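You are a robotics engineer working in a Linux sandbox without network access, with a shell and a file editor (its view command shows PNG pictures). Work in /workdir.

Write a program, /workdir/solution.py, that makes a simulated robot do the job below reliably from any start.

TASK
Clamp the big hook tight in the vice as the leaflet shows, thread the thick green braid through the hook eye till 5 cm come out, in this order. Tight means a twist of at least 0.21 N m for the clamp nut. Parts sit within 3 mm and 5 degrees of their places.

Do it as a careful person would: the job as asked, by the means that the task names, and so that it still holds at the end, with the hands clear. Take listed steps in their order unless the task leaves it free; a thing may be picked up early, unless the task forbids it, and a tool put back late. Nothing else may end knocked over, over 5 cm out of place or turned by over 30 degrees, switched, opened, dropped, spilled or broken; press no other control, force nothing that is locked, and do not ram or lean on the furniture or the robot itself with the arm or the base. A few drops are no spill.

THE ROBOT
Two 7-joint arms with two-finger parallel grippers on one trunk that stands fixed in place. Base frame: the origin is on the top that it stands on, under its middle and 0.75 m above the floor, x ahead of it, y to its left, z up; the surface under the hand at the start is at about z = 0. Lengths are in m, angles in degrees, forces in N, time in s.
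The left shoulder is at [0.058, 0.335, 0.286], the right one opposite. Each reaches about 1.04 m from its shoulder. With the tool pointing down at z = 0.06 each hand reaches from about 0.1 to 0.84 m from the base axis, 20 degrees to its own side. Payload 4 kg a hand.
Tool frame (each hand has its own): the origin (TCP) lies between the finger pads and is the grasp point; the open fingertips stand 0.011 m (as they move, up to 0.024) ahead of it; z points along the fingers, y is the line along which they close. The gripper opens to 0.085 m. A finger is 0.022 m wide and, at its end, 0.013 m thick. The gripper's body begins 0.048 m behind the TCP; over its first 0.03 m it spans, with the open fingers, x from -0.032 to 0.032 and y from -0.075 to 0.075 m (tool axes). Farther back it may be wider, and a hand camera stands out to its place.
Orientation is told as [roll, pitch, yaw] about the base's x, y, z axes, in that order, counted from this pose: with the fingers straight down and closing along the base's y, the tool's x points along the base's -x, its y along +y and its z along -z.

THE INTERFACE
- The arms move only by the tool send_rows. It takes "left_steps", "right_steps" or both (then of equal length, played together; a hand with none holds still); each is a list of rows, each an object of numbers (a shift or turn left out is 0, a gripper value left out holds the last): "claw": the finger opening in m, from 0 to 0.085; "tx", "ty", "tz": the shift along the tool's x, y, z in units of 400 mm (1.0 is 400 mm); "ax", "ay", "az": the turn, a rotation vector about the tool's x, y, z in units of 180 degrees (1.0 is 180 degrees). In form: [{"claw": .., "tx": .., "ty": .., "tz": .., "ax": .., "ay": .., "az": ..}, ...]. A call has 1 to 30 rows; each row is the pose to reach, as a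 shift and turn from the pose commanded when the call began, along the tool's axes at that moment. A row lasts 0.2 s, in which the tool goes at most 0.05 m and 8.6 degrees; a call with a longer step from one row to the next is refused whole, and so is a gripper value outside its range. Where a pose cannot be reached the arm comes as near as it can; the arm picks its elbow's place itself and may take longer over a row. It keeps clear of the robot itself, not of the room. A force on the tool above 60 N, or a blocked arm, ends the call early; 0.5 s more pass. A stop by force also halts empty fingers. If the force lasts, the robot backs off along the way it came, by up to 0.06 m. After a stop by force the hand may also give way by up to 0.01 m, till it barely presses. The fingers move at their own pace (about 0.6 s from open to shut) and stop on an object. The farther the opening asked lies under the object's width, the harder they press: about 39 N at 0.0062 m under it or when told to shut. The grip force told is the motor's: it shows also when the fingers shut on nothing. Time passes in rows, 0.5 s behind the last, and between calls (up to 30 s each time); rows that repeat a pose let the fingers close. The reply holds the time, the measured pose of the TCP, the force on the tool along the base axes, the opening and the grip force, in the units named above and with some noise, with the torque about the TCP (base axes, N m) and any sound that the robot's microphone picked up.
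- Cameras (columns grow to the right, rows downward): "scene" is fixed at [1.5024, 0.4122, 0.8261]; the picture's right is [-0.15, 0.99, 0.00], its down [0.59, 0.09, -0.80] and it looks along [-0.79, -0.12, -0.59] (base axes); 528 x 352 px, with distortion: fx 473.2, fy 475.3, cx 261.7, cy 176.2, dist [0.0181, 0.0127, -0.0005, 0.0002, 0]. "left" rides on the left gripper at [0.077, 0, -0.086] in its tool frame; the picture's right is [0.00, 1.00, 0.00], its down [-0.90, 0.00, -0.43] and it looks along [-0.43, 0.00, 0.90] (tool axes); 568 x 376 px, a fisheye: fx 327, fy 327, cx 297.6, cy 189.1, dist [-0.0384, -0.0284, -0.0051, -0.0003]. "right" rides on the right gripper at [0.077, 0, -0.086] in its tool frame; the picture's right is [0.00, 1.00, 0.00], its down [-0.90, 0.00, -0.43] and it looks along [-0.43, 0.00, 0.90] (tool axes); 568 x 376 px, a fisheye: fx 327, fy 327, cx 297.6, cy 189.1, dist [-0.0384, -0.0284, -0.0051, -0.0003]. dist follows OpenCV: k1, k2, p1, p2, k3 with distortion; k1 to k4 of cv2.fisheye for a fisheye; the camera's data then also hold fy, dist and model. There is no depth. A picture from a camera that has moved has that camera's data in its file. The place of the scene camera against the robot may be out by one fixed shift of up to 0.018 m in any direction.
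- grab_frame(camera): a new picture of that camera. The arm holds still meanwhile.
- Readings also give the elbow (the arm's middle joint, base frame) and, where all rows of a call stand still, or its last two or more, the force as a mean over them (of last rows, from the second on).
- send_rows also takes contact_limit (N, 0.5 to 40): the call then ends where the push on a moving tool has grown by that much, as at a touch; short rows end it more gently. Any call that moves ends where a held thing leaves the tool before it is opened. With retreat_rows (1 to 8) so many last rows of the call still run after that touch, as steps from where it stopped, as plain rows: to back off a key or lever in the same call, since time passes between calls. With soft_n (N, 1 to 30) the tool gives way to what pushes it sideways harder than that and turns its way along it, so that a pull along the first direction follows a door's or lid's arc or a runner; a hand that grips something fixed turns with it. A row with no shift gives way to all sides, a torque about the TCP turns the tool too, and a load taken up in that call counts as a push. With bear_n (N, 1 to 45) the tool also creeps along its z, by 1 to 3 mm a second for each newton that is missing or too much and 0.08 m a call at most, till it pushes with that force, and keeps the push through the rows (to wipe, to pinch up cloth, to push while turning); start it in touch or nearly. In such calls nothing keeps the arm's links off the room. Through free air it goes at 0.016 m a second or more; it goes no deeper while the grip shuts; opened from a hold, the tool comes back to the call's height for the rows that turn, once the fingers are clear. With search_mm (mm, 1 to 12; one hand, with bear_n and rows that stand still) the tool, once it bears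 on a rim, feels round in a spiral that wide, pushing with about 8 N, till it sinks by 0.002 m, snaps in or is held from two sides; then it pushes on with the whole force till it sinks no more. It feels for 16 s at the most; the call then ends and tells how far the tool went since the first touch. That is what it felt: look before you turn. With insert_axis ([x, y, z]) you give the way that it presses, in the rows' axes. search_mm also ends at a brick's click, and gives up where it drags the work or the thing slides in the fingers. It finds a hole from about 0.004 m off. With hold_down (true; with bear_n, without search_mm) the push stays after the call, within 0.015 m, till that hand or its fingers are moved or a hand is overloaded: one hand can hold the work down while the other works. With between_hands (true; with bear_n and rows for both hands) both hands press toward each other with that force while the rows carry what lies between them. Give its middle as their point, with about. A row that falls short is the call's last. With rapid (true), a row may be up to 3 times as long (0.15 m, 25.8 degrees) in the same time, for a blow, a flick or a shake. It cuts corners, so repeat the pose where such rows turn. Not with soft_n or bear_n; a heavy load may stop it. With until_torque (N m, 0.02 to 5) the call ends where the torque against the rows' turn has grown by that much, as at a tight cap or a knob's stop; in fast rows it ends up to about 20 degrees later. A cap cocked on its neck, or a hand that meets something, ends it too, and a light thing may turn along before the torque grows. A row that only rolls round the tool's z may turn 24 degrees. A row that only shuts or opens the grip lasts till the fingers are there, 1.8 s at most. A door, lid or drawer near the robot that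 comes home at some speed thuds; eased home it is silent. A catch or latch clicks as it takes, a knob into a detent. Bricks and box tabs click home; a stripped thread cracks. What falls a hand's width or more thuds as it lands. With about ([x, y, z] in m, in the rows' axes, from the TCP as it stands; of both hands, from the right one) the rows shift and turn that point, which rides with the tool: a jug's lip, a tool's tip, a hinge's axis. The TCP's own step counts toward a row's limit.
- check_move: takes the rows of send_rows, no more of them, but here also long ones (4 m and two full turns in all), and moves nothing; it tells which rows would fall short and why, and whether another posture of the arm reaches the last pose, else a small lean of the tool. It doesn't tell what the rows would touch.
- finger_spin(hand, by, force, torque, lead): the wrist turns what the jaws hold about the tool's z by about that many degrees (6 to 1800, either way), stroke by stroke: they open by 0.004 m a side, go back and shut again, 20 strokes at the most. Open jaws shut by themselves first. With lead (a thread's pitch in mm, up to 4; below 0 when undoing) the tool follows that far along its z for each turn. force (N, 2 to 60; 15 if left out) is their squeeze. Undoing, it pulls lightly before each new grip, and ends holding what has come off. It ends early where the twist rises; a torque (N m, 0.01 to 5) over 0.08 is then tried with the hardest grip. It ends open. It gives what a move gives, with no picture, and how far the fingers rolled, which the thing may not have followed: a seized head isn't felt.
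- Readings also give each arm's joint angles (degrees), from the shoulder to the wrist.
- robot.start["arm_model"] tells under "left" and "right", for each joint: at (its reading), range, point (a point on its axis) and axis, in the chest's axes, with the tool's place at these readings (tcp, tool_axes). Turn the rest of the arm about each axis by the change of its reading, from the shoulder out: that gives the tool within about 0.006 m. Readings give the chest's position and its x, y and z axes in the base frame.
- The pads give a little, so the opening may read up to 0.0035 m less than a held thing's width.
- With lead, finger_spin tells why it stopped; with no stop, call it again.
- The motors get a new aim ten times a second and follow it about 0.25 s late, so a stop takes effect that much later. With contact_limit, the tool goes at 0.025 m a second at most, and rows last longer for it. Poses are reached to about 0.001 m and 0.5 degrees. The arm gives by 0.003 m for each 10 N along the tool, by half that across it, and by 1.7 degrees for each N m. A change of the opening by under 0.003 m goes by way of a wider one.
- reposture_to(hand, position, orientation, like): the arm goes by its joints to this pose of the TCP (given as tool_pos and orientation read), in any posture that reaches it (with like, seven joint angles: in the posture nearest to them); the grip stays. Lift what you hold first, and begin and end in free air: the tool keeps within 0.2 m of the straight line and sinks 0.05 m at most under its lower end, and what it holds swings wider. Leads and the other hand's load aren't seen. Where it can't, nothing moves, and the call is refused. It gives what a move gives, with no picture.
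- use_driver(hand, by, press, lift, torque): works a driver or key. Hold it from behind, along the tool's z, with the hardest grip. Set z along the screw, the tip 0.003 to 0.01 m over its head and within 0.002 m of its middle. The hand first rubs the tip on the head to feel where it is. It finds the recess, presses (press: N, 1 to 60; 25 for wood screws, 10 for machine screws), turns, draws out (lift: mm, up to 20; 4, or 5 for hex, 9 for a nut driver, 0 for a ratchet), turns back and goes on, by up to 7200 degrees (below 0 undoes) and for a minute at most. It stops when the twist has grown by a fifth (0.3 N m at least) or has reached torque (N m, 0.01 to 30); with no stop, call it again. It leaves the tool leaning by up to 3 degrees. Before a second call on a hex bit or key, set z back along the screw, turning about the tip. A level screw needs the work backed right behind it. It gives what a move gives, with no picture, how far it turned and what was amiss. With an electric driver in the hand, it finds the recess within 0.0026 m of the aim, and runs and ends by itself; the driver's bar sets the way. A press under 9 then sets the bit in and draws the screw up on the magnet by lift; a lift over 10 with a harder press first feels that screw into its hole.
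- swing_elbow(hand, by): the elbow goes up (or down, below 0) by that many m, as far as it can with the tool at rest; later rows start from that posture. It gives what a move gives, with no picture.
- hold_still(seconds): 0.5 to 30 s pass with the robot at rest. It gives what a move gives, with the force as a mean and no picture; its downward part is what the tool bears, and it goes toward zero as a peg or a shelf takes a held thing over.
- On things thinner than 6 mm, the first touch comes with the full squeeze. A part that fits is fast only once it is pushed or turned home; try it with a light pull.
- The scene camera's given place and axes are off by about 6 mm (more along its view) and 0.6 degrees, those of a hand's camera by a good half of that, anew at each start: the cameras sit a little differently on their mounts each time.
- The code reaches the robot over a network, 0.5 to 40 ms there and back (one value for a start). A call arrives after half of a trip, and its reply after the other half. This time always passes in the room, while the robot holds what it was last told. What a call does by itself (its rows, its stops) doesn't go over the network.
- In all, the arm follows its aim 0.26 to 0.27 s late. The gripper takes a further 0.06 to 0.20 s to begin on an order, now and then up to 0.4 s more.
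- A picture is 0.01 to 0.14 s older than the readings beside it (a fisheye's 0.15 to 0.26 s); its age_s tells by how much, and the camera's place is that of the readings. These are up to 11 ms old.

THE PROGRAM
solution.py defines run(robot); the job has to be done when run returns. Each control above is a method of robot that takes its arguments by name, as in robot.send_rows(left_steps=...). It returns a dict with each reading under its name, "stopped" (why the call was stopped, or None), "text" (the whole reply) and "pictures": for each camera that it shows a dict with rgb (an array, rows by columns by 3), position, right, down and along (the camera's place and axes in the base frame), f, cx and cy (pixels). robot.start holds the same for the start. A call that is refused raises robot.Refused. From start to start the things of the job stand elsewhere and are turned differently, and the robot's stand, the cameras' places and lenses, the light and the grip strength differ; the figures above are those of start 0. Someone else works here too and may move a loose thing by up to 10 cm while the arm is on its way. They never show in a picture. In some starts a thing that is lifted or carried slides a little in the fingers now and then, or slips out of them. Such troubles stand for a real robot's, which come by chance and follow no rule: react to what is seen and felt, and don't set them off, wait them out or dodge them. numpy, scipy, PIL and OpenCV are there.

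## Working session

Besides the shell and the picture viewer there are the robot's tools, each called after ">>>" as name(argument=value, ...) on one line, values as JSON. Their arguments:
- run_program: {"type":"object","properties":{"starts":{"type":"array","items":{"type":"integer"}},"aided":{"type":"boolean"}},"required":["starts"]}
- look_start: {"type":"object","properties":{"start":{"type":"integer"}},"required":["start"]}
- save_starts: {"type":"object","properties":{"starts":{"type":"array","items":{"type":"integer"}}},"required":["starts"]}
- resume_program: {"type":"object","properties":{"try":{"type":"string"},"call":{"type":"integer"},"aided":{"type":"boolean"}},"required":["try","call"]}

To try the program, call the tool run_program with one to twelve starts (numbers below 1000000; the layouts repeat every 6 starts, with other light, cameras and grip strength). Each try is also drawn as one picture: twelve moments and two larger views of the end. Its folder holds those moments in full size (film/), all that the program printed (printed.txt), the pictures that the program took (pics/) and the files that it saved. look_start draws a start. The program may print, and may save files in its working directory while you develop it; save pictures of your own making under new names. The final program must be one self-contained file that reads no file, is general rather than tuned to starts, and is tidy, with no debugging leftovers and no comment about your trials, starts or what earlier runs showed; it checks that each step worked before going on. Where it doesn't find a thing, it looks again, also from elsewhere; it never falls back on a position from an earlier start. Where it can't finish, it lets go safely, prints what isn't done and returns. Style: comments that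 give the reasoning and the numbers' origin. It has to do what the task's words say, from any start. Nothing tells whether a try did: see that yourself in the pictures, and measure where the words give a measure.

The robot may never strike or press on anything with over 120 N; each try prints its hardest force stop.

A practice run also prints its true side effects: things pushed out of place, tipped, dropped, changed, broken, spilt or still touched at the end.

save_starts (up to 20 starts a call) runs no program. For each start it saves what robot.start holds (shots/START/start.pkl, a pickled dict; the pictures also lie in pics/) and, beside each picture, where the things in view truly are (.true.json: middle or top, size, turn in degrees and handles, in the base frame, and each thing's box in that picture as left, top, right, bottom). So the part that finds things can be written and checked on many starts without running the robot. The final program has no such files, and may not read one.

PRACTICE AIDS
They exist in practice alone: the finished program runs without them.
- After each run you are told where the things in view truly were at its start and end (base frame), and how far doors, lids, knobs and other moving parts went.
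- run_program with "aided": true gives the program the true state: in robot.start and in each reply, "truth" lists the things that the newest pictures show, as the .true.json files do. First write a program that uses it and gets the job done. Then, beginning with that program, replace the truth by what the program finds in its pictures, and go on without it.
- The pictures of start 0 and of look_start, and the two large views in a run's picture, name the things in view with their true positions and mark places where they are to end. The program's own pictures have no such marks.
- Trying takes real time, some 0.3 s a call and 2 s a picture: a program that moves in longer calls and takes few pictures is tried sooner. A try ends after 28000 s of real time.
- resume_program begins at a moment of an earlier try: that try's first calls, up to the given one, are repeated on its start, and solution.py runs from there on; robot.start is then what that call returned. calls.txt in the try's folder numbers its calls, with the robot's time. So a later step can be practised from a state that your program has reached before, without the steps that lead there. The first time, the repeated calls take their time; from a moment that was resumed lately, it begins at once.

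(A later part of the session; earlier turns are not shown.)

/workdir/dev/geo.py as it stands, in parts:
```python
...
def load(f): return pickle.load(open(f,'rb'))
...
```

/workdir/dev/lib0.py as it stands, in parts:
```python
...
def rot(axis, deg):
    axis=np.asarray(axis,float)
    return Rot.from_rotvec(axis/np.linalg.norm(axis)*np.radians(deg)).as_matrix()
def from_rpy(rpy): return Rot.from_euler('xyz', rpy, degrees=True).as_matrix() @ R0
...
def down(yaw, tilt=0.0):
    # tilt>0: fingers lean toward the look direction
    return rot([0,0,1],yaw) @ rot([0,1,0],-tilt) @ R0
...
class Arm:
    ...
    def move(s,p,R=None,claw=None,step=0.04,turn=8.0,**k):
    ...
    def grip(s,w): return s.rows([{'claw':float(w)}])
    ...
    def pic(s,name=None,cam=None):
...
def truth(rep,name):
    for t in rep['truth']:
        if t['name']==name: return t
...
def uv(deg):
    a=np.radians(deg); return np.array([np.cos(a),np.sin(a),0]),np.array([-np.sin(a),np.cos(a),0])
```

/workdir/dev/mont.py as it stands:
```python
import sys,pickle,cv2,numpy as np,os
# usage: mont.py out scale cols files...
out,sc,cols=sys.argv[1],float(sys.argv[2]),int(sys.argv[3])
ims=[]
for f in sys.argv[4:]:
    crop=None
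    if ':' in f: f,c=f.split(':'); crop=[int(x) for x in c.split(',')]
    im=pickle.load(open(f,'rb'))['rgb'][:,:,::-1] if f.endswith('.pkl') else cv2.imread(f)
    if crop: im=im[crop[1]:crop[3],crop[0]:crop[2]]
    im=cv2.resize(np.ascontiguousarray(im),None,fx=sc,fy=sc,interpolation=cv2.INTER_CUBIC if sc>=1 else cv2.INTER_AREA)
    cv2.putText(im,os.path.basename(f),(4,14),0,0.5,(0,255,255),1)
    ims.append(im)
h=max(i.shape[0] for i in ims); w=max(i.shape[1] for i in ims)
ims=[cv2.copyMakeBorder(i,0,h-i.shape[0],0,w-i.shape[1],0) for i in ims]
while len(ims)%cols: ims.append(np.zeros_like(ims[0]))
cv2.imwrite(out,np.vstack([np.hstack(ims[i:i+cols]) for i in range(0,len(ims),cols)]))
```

```bash
cd /workdir; D=runs/006_start0; head -14 $D/printed.txt | cut -c1-220; sed -n '104,118p' $D/calls.txt; python3 -c "
import pickle
for n in 'b0 b1 b2 b3 b4 sc'.split():
    p=pickle.load(open('$D/'+n+'.pkl','rb')); print(n,[t for t in p['truth'] if 'nut' in t['name']])
"
```

```text
 left t 307.4 p [0.4703, 0.1518, 0.1212] o [0.4, 0.9, 35.4] F [0.2, 0.1, 0.6] T [0.02, -0.02, -0.01] w 0.0466 0.1 q [-3.3, 38.6, -40.9, 100.0, 29.6, 53.6, 94.8] stop None []
rows left t 308.6 p [0.4705, 0.1505, 0.1813] o [0.3, 0.9, 35.4] F [0.2, 0.2, 1.0] T [0.02, 0.0, -0.01] w 0.0466 0.1 q [-5.3, 33.9, -44.2, 95.3, 25.3, 62.1, 98.2] stop None []
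rows left t 312.0 p [0.5913, 0.3021, 0.1805] o [-0.3, 0.7, -48.8] F [-0.3, -1.2, -0.8] T [0.03, 0.01, 0.01] w 0.0196 0.1 q [-25.8, 82.7, -115.4, 77.1, 87.8, 117.0, 175.2] stop None []
rows left t 312.8 p [0.5912, 0.3017, 0.181] o [-0.1, 0.7, -48.8] F [0.5, -0.2, -0.7] T [0.01, -0.02, -0.02] w 0.0196 0.0 q [-25.8, 82.6, -115.3, 77.2, 87.8, 117.0, 175.1] stop None []
still left t 313.9 p [0.5912, 0.3017, 0.1809] o [-0.2, 0.7, -48.8] F [-0.3, -0.1, -0.1] T [0.0, 0.02, 0.0] w 0.0196 0.0 q [-25.8, 82.6, -115.3, 77.2, 87.8, 117.0, 175.1] stop None []
rows left t 314.7 p [0.5912, 0.3017, 0.1809] o [-0.2, 0.7, -48.8] F [0.4, 0.3, 0.7] T [0.02, -0.04, 0.02] w 0.0196 0.0 q [-25.8, 82.6, -115.3, 77.2, 87.8, 117.0, 175.1] stop None []
still left t 315.8 p [0.5912, 0.3017, 0.1809] o [-0.2, 0.7, -48.8] F [0.8, 0.7, -0.3] T [0.02, -0.02, 0.01] w 0.0196 0.1 q [-25.8, 82.6, -115.3, 77.2, 87.8, 117.0, 175.1] stop None []
rows left t 317.0 p [0.5912, 0.3017, 0.1809] o [-0.2, 0.7, -48.8] F [-0.8, -1.5, -0.6] T [0.02, -0.02, 0.0] w 0.0 30.8 q [-25.8, 82.6, -115.3, 77.2, 87.8, 117.0, 175.1] stop None []
still left t 318.1 p [0.5912, 0.3017, 0.1809] o [-0.2, 0.7, -48.8] F [1.0, 0.2, 1.1] T [0.0, 0.01, -0.01] w 0.0 31.4 q [-25.8, 82.6, -115.3, 77.2, 87.8, 117.0, 175.1] stop None []
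rows left t 318.9 p [0.5912, 0.3017, 0.1809] o [-0.2, 0.7, -48.8] F [-0.6, 0.8, 0.2] T [0.01, 0.01, -0.02] w 0.0 31.2 q [-25.8, 82.6, -115.3, 77.2, 87.8, 117.0, 175.1] stop None []
still left t 320.1 p [0.5912, 0.3017, 0.1809] o [-0.2, 0.7, -48.8] F [-0.6, 0.2, 0.6] T [0.0, 0.03, 0.0] w 0.0 30.7 q [-25.8, 82.6, -115.3, 77.2, 87.8, 117.0, 175.1] stop None []
rows left t 320.8 p [0.5904, 0.3007, 0.1809] o [-0.1, 0.7, -49.3] F [-0.1, -0.1, 0.6] T [0.03, -0.01, -0.03] w 0.0 31.3 q [-25.7, 82.6, -115.3, 77.4, 87.7, 116.9, 175.4] stop None []
still left t 322.0 p [0.5904, 0.3007, 0.1809] o [-0.1, 0.7, -49.3] F [0.0, 0.3, -0.6] T [-0.02, 0.0, 0.01] w 0.0 31.3 q [-25.7, 82.6, -115.3, 77.4, 87.7, 116.9, 175.4] stop None []
rows left t 322.8 p [0.589, 0.3014, 0.181] o [-0.1, 0.7, -49.3] F [0.1, 0.3, 0.4] T [0.02, 0.01, 0.0] w 0.0 31.3 q [-25.9, 82.6, -115.3, 77.7, 87.5, 116.9, 175.2] stop None []
104 120.0 s hold_still
105 120.0 s grab_frame
106 186.4 s finger_spin
107 187.5 s hold_still
108 187.5 s grab_frame
109 248.7 s finger_spin
110 249.8 s hold_still
111 249.8 s grab_frame
112 305.2 s finger_spin
113 306.4 s hold_still
114 306.4 s grab_frame
115 307.4 s hold_still
116 308.6 s send_rows
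117 312.0 s send_rows
118 312.8 s send_rows
b0 [{'name': 'clamp nut', 'centre': [0.47, 0.152, 0.102], 'size': [0.032, 0.032, 0.019], 'yaw': -8.0, 'tilt': 0, 'foot_top_z': [0.092, 0.111]}]
b1 [{'name': 'clamp nut', 'centre': [0.47, 0.152, 0.102], 'size': [0.032, 0.032, 0.019], 'yaw': -8.0, 'tilt': 0, 'foot_top_z': [0.092, 0.111]}]
b2 [{'name': 'clamp nut', 'centre': [0.47, 0.152, 0.102], 'size': [0.032, 0.032, 0.019], 'yaw': -8.0, 'tilt': 0, 'foot_top_z': [0.092, 0.111]}]
b3 [{'name': 'clamp nut', 'centre': [0.47, 0.152, 0.102], 'size': [0.032, 0.032, 0.019], 'yaw': -8.0, 'tilt': 0, 'foot_top_z': [0.092, 0.111]}]
b4 [{'name': 'clamp nut', 'centre': [0.47, 0.152, 0.102], 'size': [0.032, 0.032, 0.019], 'yaw': -8.0, 'tilt': 0, 'foot_top_z': [0.092, 0.111]}]
sc [{'name': 'clamp nut', 'centre': [0.47, 0.152, 0.102], 'size': [0.032, 0.032, 0.019], 'yaw': -8.0, 'tilt': 0, 'foot_top_z': [0.092, 0.111]}]
```

```bash
cd /workdir/dev && python3 - <<'EOF'
import pickle
st=pickle.load(open('../shots/0/start.pkl','rb'))
s=open('lib0.py').read()
s+='''
MODEL=%r
def fk(m,q):
    R=np.eye(3); t=np.zeros(3); A=[];P=[]
    for a,p,d in zip(np.array(m['axis']),np.array(m['point']),np.asarray(q)-m['at']):
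        A.append(R@a); P.append(R@p+t)
        r=rot(a,d); t=R@(p-r@p)+t; R=R@r
    p=R@m['tcp']+t; A=np.array(A)
    return p+[0,0,0.2859], R@np.array(m['tool_axes']).T, np.vstack([np.cross(A,p-np.array(P)).T,A.T])
def track(m,q,poses):
    q=np.array(q,float); worst=1e9; lim=np.array(m['range'])
    for p,R in poses:
        for _ in range(4):
            p1,R1,J=fk(m,q); e=np.r_[p-p1,Rot.from_matrix(R@R1.T).as_rotvec()]
            q=q+np.degrees(J.T@np.linalg.solve(J@J.T+1e-4*np.eye(6),e))
        worst=min(worst,(q-lim[:,0]).min(),(lim[:,1]-q).min())
    return q,worst
def line(p0,Ra,p1,Rb,extra,step,turn):
    D=Ra.T@Rb; ax=np.cross([0,0,1.],D[:,2]); n=np.linalg.norm(ax)
    sw=ax/n*np.arctan2(n,D[2,2]) if n>1e-9 else np.zeros(3)
    T=Rot.from_rotvec(sw).as_matrix().T@D; tw=np.arctan2(T[1,0],T[0,0])+extra*2*np.pi
    n=int(max(1,np.ceil(np.linalg.norm(p1-p0)/step),np.ceil(np.degrees(np.hypot(np.linalg.norm(sw),tw))/turn)))
    return [(p0+(p1-p0)*f,Ra@Rot.from_rotvec(sw*f).as_matrix()@rot([0,0,1],np.degrees(tw*f))) for f in np.arange(1,n+1)/n]
def _move(s,p,R=None,claw=None,step=0.04,turn=8.0,**k):
    m=s.model or MODEL[s.side]; R=s.R if R is None else R; p=np.asarray(p,float)
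    best=None
    for extra in (0,-1,1):
        ps=line(s.p,s.R,p,R,extra,step,turn); q,w=track(m,s.q,ps)
        if best is None or abs(q[6])<best[0]: best=(abs(q[6]),ps)
        if abs(q[6])<165: break
    ps=best[1]; pa,Ra=s.p,s.R
    for i in range(0,len(ps),20):
        rows=[]
        for pp,RR in ps[i:i+20]:
            a=Ra.T@(pp-pa)/0.4; b=Rot.from_matrix(Ra.T@RR).as_rotvec()/np.pi
            r=dict(zip(('tx','ty','tz','ax','ay','az'),[float(x) for x in np.r_[a,b]]))
            if claw is not None: r['claw']=claw
            rows.append(r)
        rep=s.rows(rows,**k); pa,Ra=pp,RR
        if rep['stopped']: break
    return rep
Arm.move=_move
'''%st['arm_model']
open('lib0.py','w').write(s)
EOF
python3 -c "
from lib0 import *
print(fk(MODEL['left'],[-3.3, 38.6, -40.9, 100.0, 29.6, 53.6, 94.8])[:2], from_rpy([0.4,0.9,35.4]))
for e in (0,-1,1): print(track(MODEL['left'],[-5.3, 33.9, -44.2, 95.3, 25.3, 62.1, 98.2],line(np.array([0.4705, 0.1505, 0.1813]),down(35.4),np.array([.72,.46,.18]),down(-140),e,.04,8)))
"; cat lib0.py e5.py > ../solution.py
```

```text
(array([0.46992775, 0.15166072, 0.12182796]), array([[-0.8145646 , -0.5798148 , -0.01723104],
       [-0.57984885,  0.8147172 , -0.003486  ],
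       [ 0.01615945,  0.00715144, -0.99984636]])) [[-0.81502724 -0.57917767 -0.01684727]
 [-0.57920971  0.81517145 -0.00340811]
 [ 0.01570732  0.0069804  -0.99985227]]
(array([-24.51576163,  69.24748804, -71.75353934,  33.0456364 ,
        63.70687166,  97.89653231, 312.97914413]), np.float64(-137.97914412999768))
(array([-10.057388  ,  58.38090108,   4.541385  ,  34.64628201,
        -3.87551438,  87.06555604, -27.36412295]), np.float64(29.93444395577842))
(array([ -24.37950837,   76.72407697, -101.84444606,   33.05907795,
         92.52475029,  107.54758071,  670.31049672]), np.float64(-495.31049671938))
```

>>> resume_program(try="005_start0", call=114, aided=true)

```text
start 0: the program ran to its end; ended at 346 s after 35 calls; force stops 0; side effects: sea braid is still touched; picture: runs/007_start0/film.png
truly, at the start (base frame, m): big hook middle [0.658, 0.279, 0.023], turned 40.0 degrees; clamp disc middle [0.746, 0.354, 0.015], turned 40.0 degrees; clamp nut middle [0.8, 0.399, 0.019], turned 40.0 degrees; thick green braid middle [0.634, 0.391, 0.012]; hook eye top [0.705, 0.294, 0.023], turned 40.0 degrees; rubber stamp middle [0.431, 0.629, 0.039], turned 135.0 degrees; vice leaflet middle [0.24, 0.184, 0.133], turned 45.0 degrees; lid middle [0.279, 0.633, 0.059], turned 45.0 degrees; batch card middle [0.527, 0.647, 0.0], turned 45.0 degrees; tying vice middle [0.495, 0.177, 0.053], turned 45.0 degrees; kitchen scale middle [0.417, 0.445, 0.009], turned 45.0 degrees; batch card middle [0.601, 0.566, 0.0], turned 49.0 degrees; ink pad middle [0.453, 0.742, 0.008], turned 45.0 degrees; kitchen scale tare button middle [0.517, 0.423, 0.019], slid to -0.0 (shut 0.0, open 0.002); rig tub middle [0.279, 0.633, 0.03], turned 45.0 degrees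; ink pad lid middle [0.401, 0.794, 0.016], turned to 180.0 degrees (shut 0.0, open 180.0)
truly, at the end (base frame, m): big hook middle [0.493, 0.175, 0.078], turned 45.0 degrees; clamp disc middle [0.471, 0.152, 0.086], turned 40.0 degrees; clamp nut middle [0.47, 0.152, 0.102], turned -8.0 degrees; thick green braid middle [0.546, 0.308, 0.024]; hook eye top [0.538, 0.193, 0.078], turned 45.0 degrees; tying vice middle [0.495, 0.177, 0.053], turned 45.0 degrees; kitchen scale tare button middle [0.517, 0.423, 0.019], slid to -0.0 (shut 0.0, open 0.002); vice parts board middle [0.68, 0.37, 0.011], turned 40.0 degrees; kitchen scale middle [0.417, 0.445, 0.009], turned 45.0 degrees; vice leaflet middle [0.24, 0.184, 0.133], turned 45.0 degrees; batch card middle [0.601, 0.566, 0.0], turned 49.0 degrees; rubber stamp middle [0.431, 0.629, 0.039], turned 135.0 degrees; batch card middle [0.527, 0.647, 0.0], turned 45.0 degrees
truly, parts that move: kitchen scale tare button slides from 0 (shut) to 2 (open) mm: -0 at the start, -0 to -0 on the way, -0 at the end; ink pad lid turns from 0 (shut) to 180 (open) degrees: 180 at the start, 180 to 180 on the way, 180 at the end
stop None []
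still left t 327.0 p [0.724, 0.4628, 0.14] o [0.0, 0.1, -140.1] F [-0.5, -0.2, -0.3] T [0.02, 0.03, 0.01] w 0.0 37.5 q [-10.0, 60.3, 4.8, 37.9, -4.2, 81.9, -26.9] stop None []
rows left t 330.2 p [0.5035, 0.2278, 0.1485] o [-0.3, 0.1, 135.2] F [-1.0, 0.0, 0.7] T [-0.03, -0.02, 0.0] w 0.0 37.4 q [1.5, 30.8, -17.0, 98.3, 11.2, 52.3, 21.7] stop None []
still left t 331.3 p [0.5035, 0.2278, 0.1482] o [-0.2, 0.1, 135.4] F [-0.3, -1.0, -0.1] T [0.01, 0.0, -0.02] w 0.0 37.5 q [1.4, 30.9, -17.0, 98.2, 11.1, 52.4, 21.7] stop None []
rows left t 332.7 p [0.5132, 0.2262, 0.0958] o [20.7, -14.0, 129.2] F [0.5, -0.5, 0.0] T [-0.02, 0.01, 0.01] w 0.0 36.5 q [-1.2, 52.8, -19.6, 72.1, 7.1, 80.5, 31.4] stop None []
still left t 333.9 p [0.5129, 0.2264, 0.0954] o [20.6, -14.0, 129.3] F [-0.1, -0.4, 0.5] T [0.04, -0.01, 0.0] w 0.0 36.8 q [-1.2, 52.8, -19.6, 72.2, 7.1, 80.4, 31.3] stop None []
[[ 0.67101007 -0.66446302 -0.32898993]
 [-0.32898993 -0.66446302  0.67101007]
 [-0.66446302 -0.34202014 -0.66446302]]
rows right t 337.6 p [0.5502, -0.1004, 0.2494] o [0.3, -0.2, 179.8] F [-0.4, -0.4, -0.2] T [-0.01, -0.04, 0.02] w 0.0306 0.0 q [42.3, 36.3, 32.5, 70.2, -18.7, 78.9, -11.5] stop None []
rows right t 339.7 p [0.6296, 0.0961, 0.1417] o [-27.5, -41.6, 154.3] F [0.2, -0.1, 0.3] T [-0.06, -0.04, 0.0] w 0.0306 0.0 q [21.2, 72.0, 14.3, 31.1, -60.8, 91.1, -45.1] stop None []
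rows right t 340.7 p [0.5961, 0.133, 0.0851] o [-27.6, -41.7, 154.3] F [0.0, 1.2, 0.3] T [-0.01, -0.04, 0.03] w 0.0306 0.0 q [26.2, 71.9, 14.7, 42.7, -63.3, 82.3, -38.2] stop None []
still right t 341.8 p [0.5961, 0.1331, 0.085] o [-27.5, -41.6, 154.2] F [0.1, -0.1, 0.3] T [0.02, 0.01, 0.04] w 0.0306 0.1 q [26.2, 71.9, 14.7, 42.6, -63.2, 82.4, -38.3] stop None []
every row is in reach
rows right t 342.6 p [0.5714, 0.1551, 0.0874] o [-27.5, -41.6, 154.1] F [0.0, -0.8, 0.0] T [0.0, -0.02, 0.0] w 0.0306 0.0 q [29.1, 69.2, 14.0, 48.5, -63.6, 78.7, -37.1] stop None []
still right t 343.8 p [0.5714, 0.155, 0.0869] o [-27.4, -41.6, 154.0] F [-0.1, 0.2, -0.4] T [0.0, 0.0, -0.01] w 0.0306 0.0 q [29.1, 69.3, 14.0, 48.4, -63.6, 78.8, -37.2] stop None []
still left t 345.0 p [0.5127, 0.2265, 0.0955] o [20.6, -14.0, 129.3] F [-0.3, 0.1, -0.3] T [0.02, 0.0, -0.02] w 0.0 36.8 q [-1.2, 52.8, -19.6, 72.2, 7.1, 80.4, 31.3] stop None []
still left t 346.1 p [0.5127, 0.2265, 0.0955] o [20.6, -14.0, 129.3] F [0.2, -0.8, -1.0] T [-0.03, 0.03, -0.01] w 0.0 37.2 q [-1.2, 52.8, -19.6, 72.2, 7.1, 80.4, 31.3] stop None []
```

```bash
cd /workdir; D=runs/007_start0; python3 dev/mont.py v/a.png 1.5 2 $D/b[1-6].pkl $D/r[01].pkl;  python3 dev/mont.py v/b.png 2 1 $D/sc.pkl; tail -22 $D/calls.txt; python3 -c "
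import pickle
for n in 'b0 b1 b2 b3 b4 b5 sc'.split():
    p=pickle.load(open('$D/'+n+'.pkl','rb')); print(n,[t for t in p['truth'] if 'braid' in t['name']])
"
```

```text
128 325.9 s send_rows
129 327.0 s hold_still
130 327.0 s grab_frame
131 330.2 s send_rows
132 331.3 s hold_still
133 331.4 s grab_frame
134 332.7 s send_rows
135 333.9 s hold_still
136 333.9 s grab_frame
137 337.6 s send_rows
138 339.7 s send_rows
139 340.7 s send_rows
140 341.8 s hold_still
141 341.9 s grab_frame
142 341.9 s check_move
143 342.6 s send_rows
144 343.8 s hold_still
145 343.8 s grab_frame
146 345.0 s hold_still
147 345.0 s grab_frame
148 346.1 s hold_still
149 346.1 s grab_frame
b0 [{'name': 'thick green braid', 'centre': [0.634, 0.391, 0.012], 'corners': [[0.552, 0.347, 0.01], [0.579, 0.324, 0.01], [0.75, 0.484, 0.021], [0.75, 0.484, 0.021]], 'top_z': 0.022}]
b1 [{'name': 'thick green braid', 'centre': [0.634, 0.391, 0.012], 'corners': [[0.552, 0.347, 0.01], [0.579, 0.324, 0.01], [0.75, 0.484, 0.021], [0.75, 0.484, 0.021]], 'top_z': 0.022}]
b2 [{'name': 'thick green braid', 'centre': [0.638, 0.395, 0.012], 'corners': [[0.554, 0.352, 0.01], [0.574, 0.331, 0.01], [0.734, 0.492, 0.023], [0.734, 0.492, 0.023]], 'top_z': 0.023}]
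b3 [{'name': 'thick green braid', 'centre': [0.649, 0.413, 0.042], 'corners': [[0.567, 0.369, 0.01], [0.587, 0.35, 0.01], [0.732, 0.469, 0.12], [0.733, 0.492, 0.116]], 'top_z': 0.122}]
b4 [{'name': 'thick green braid', 'centre': [0.548, 0.31, 0.046], 'corners': [[0.63, 0.429, 0.01], [0.496, 0.235, 0.129], [0.534, 0.222, 0.125], [0.63, 0.429, 0.01]], 'top_z': 0.131}]
b5 [{'name': 'thick green braid', 'centre': [0.546, 0.308, 0.024], 'corners': [[0.63, 0.429, 0.01], [0.499, 0.233, 0.081], [0.531, 0.218, 0.062], [0.63, 0.429, 0.01]], 'top_z': 0.082}]
sc [{'name': 'thick green braid', 'centre': [0.546, 0.308, 0.024], 'corners': [[0.63, 0.429, 0.01], [0.499, 0.233, 0.081], [0.531, 0.218, 0.062], [0.63, 0.429, 0.01]], 'top_z': 0.082}]
```

View /workdir/v/a.png

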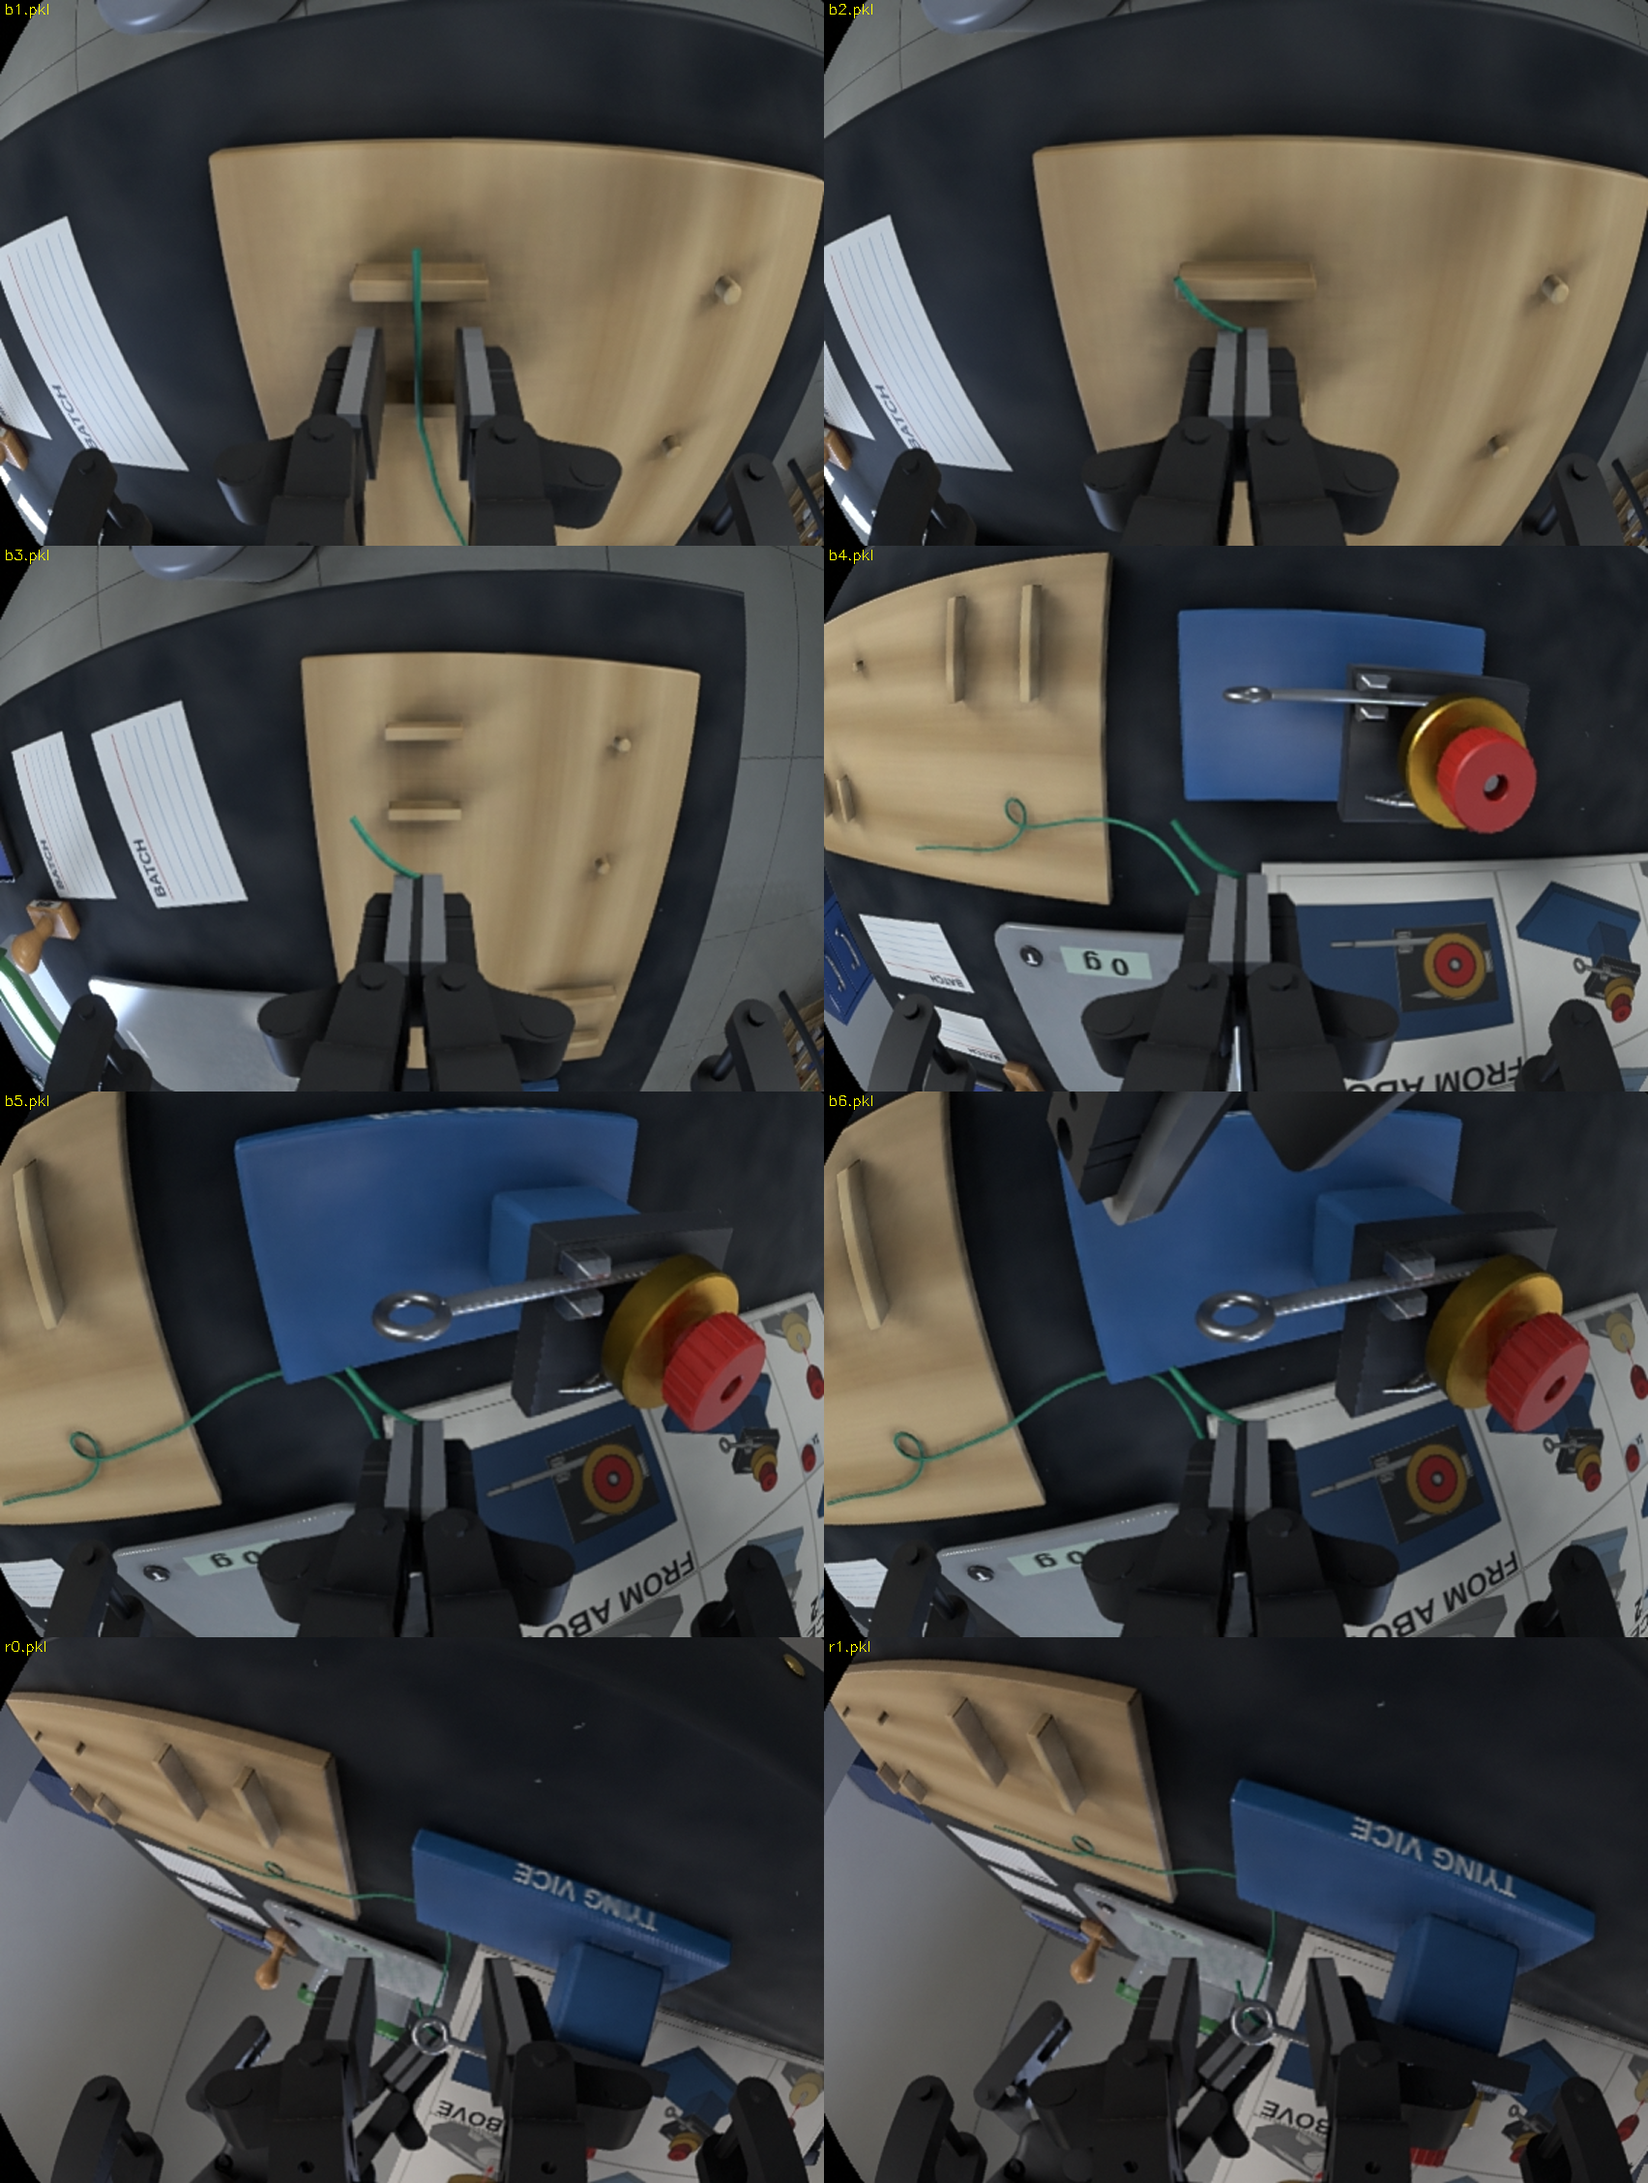

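View /workdir/v/b.png

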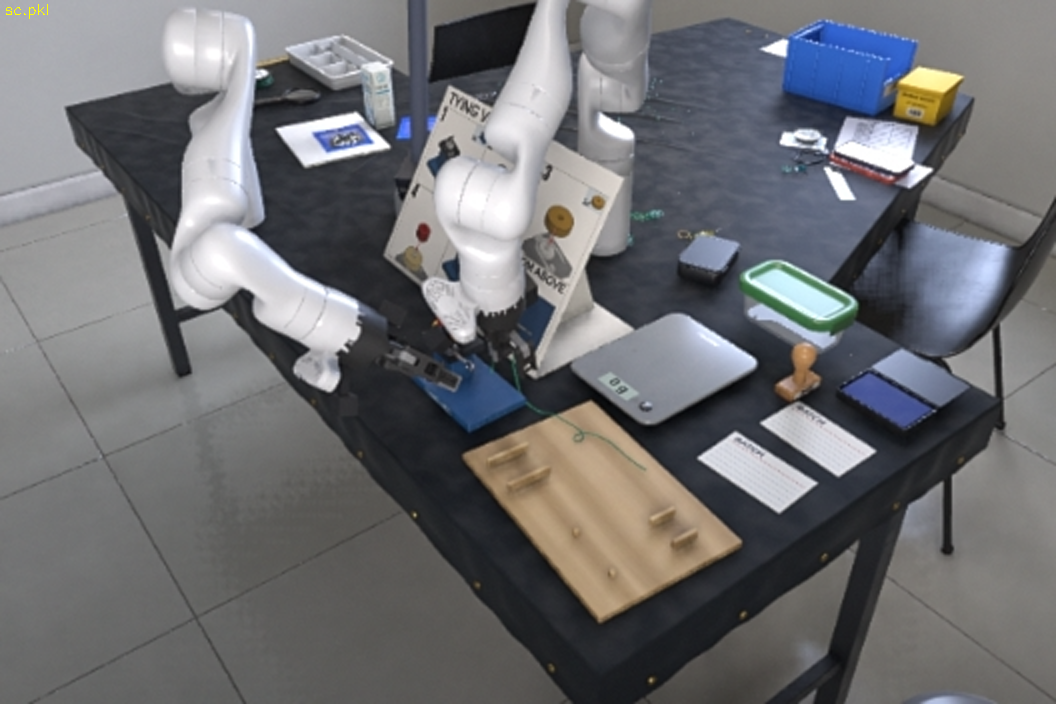

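```bash
cd /workdir/dev && python3 - <<'EOF'
import pickle
keys={}
for s in range(12):
    st=pickle.load(open(f'../shots/{s}/start.pkl','rb')); keys[s]=st['left_tool_pos']
open('lib0.py','a').write('''
KEYS=%r
def which(robot):
    return min(KEYS,key=lambda k:np.linalg.norm(np.array(KEYS[k])-robot.start['left_tool_pos']))
'''%keys)
EOF
cat > e6.py <<'EOF'
def run(robot):
    st={'last':robot.start}; L=Arm(robot,'left',st); Rr=Arm(robot,'right',st)
    T=lambda n:truth(robot.start,n)
    k=which(robot)
    w,zt={0:(0.0015,0.016),1:(0.0005,0.016),2:(0.0,0.0115),3:(0.0015,0.0115),4:(0.0022,0.013),5:(0.001,0.013)}[k]
    hu,hv=uv(T('big hook')['yaw']); tip=np.array(max(T('thick green braid')['corners'],key=lambda c:c[0]))
    g=tip-0.033*hu; g[2]=zt+0.024
    R=down(T('big hook')['yaw']-180)
    L.move(g+0.05*Z,R,claw=0.012); L.move(g,R,step=0.02); L.pic('b1'); L.grip(w); L.pic('b2')
    L.move(g+0.10*Z,R,step=0.025); print([t for t in L.pic('b3')['truth'] if 'braid' in t['name']], w,zt)
EOF
cat lib0.py e6.py > ../solution.py
```

```text
(no output)
```

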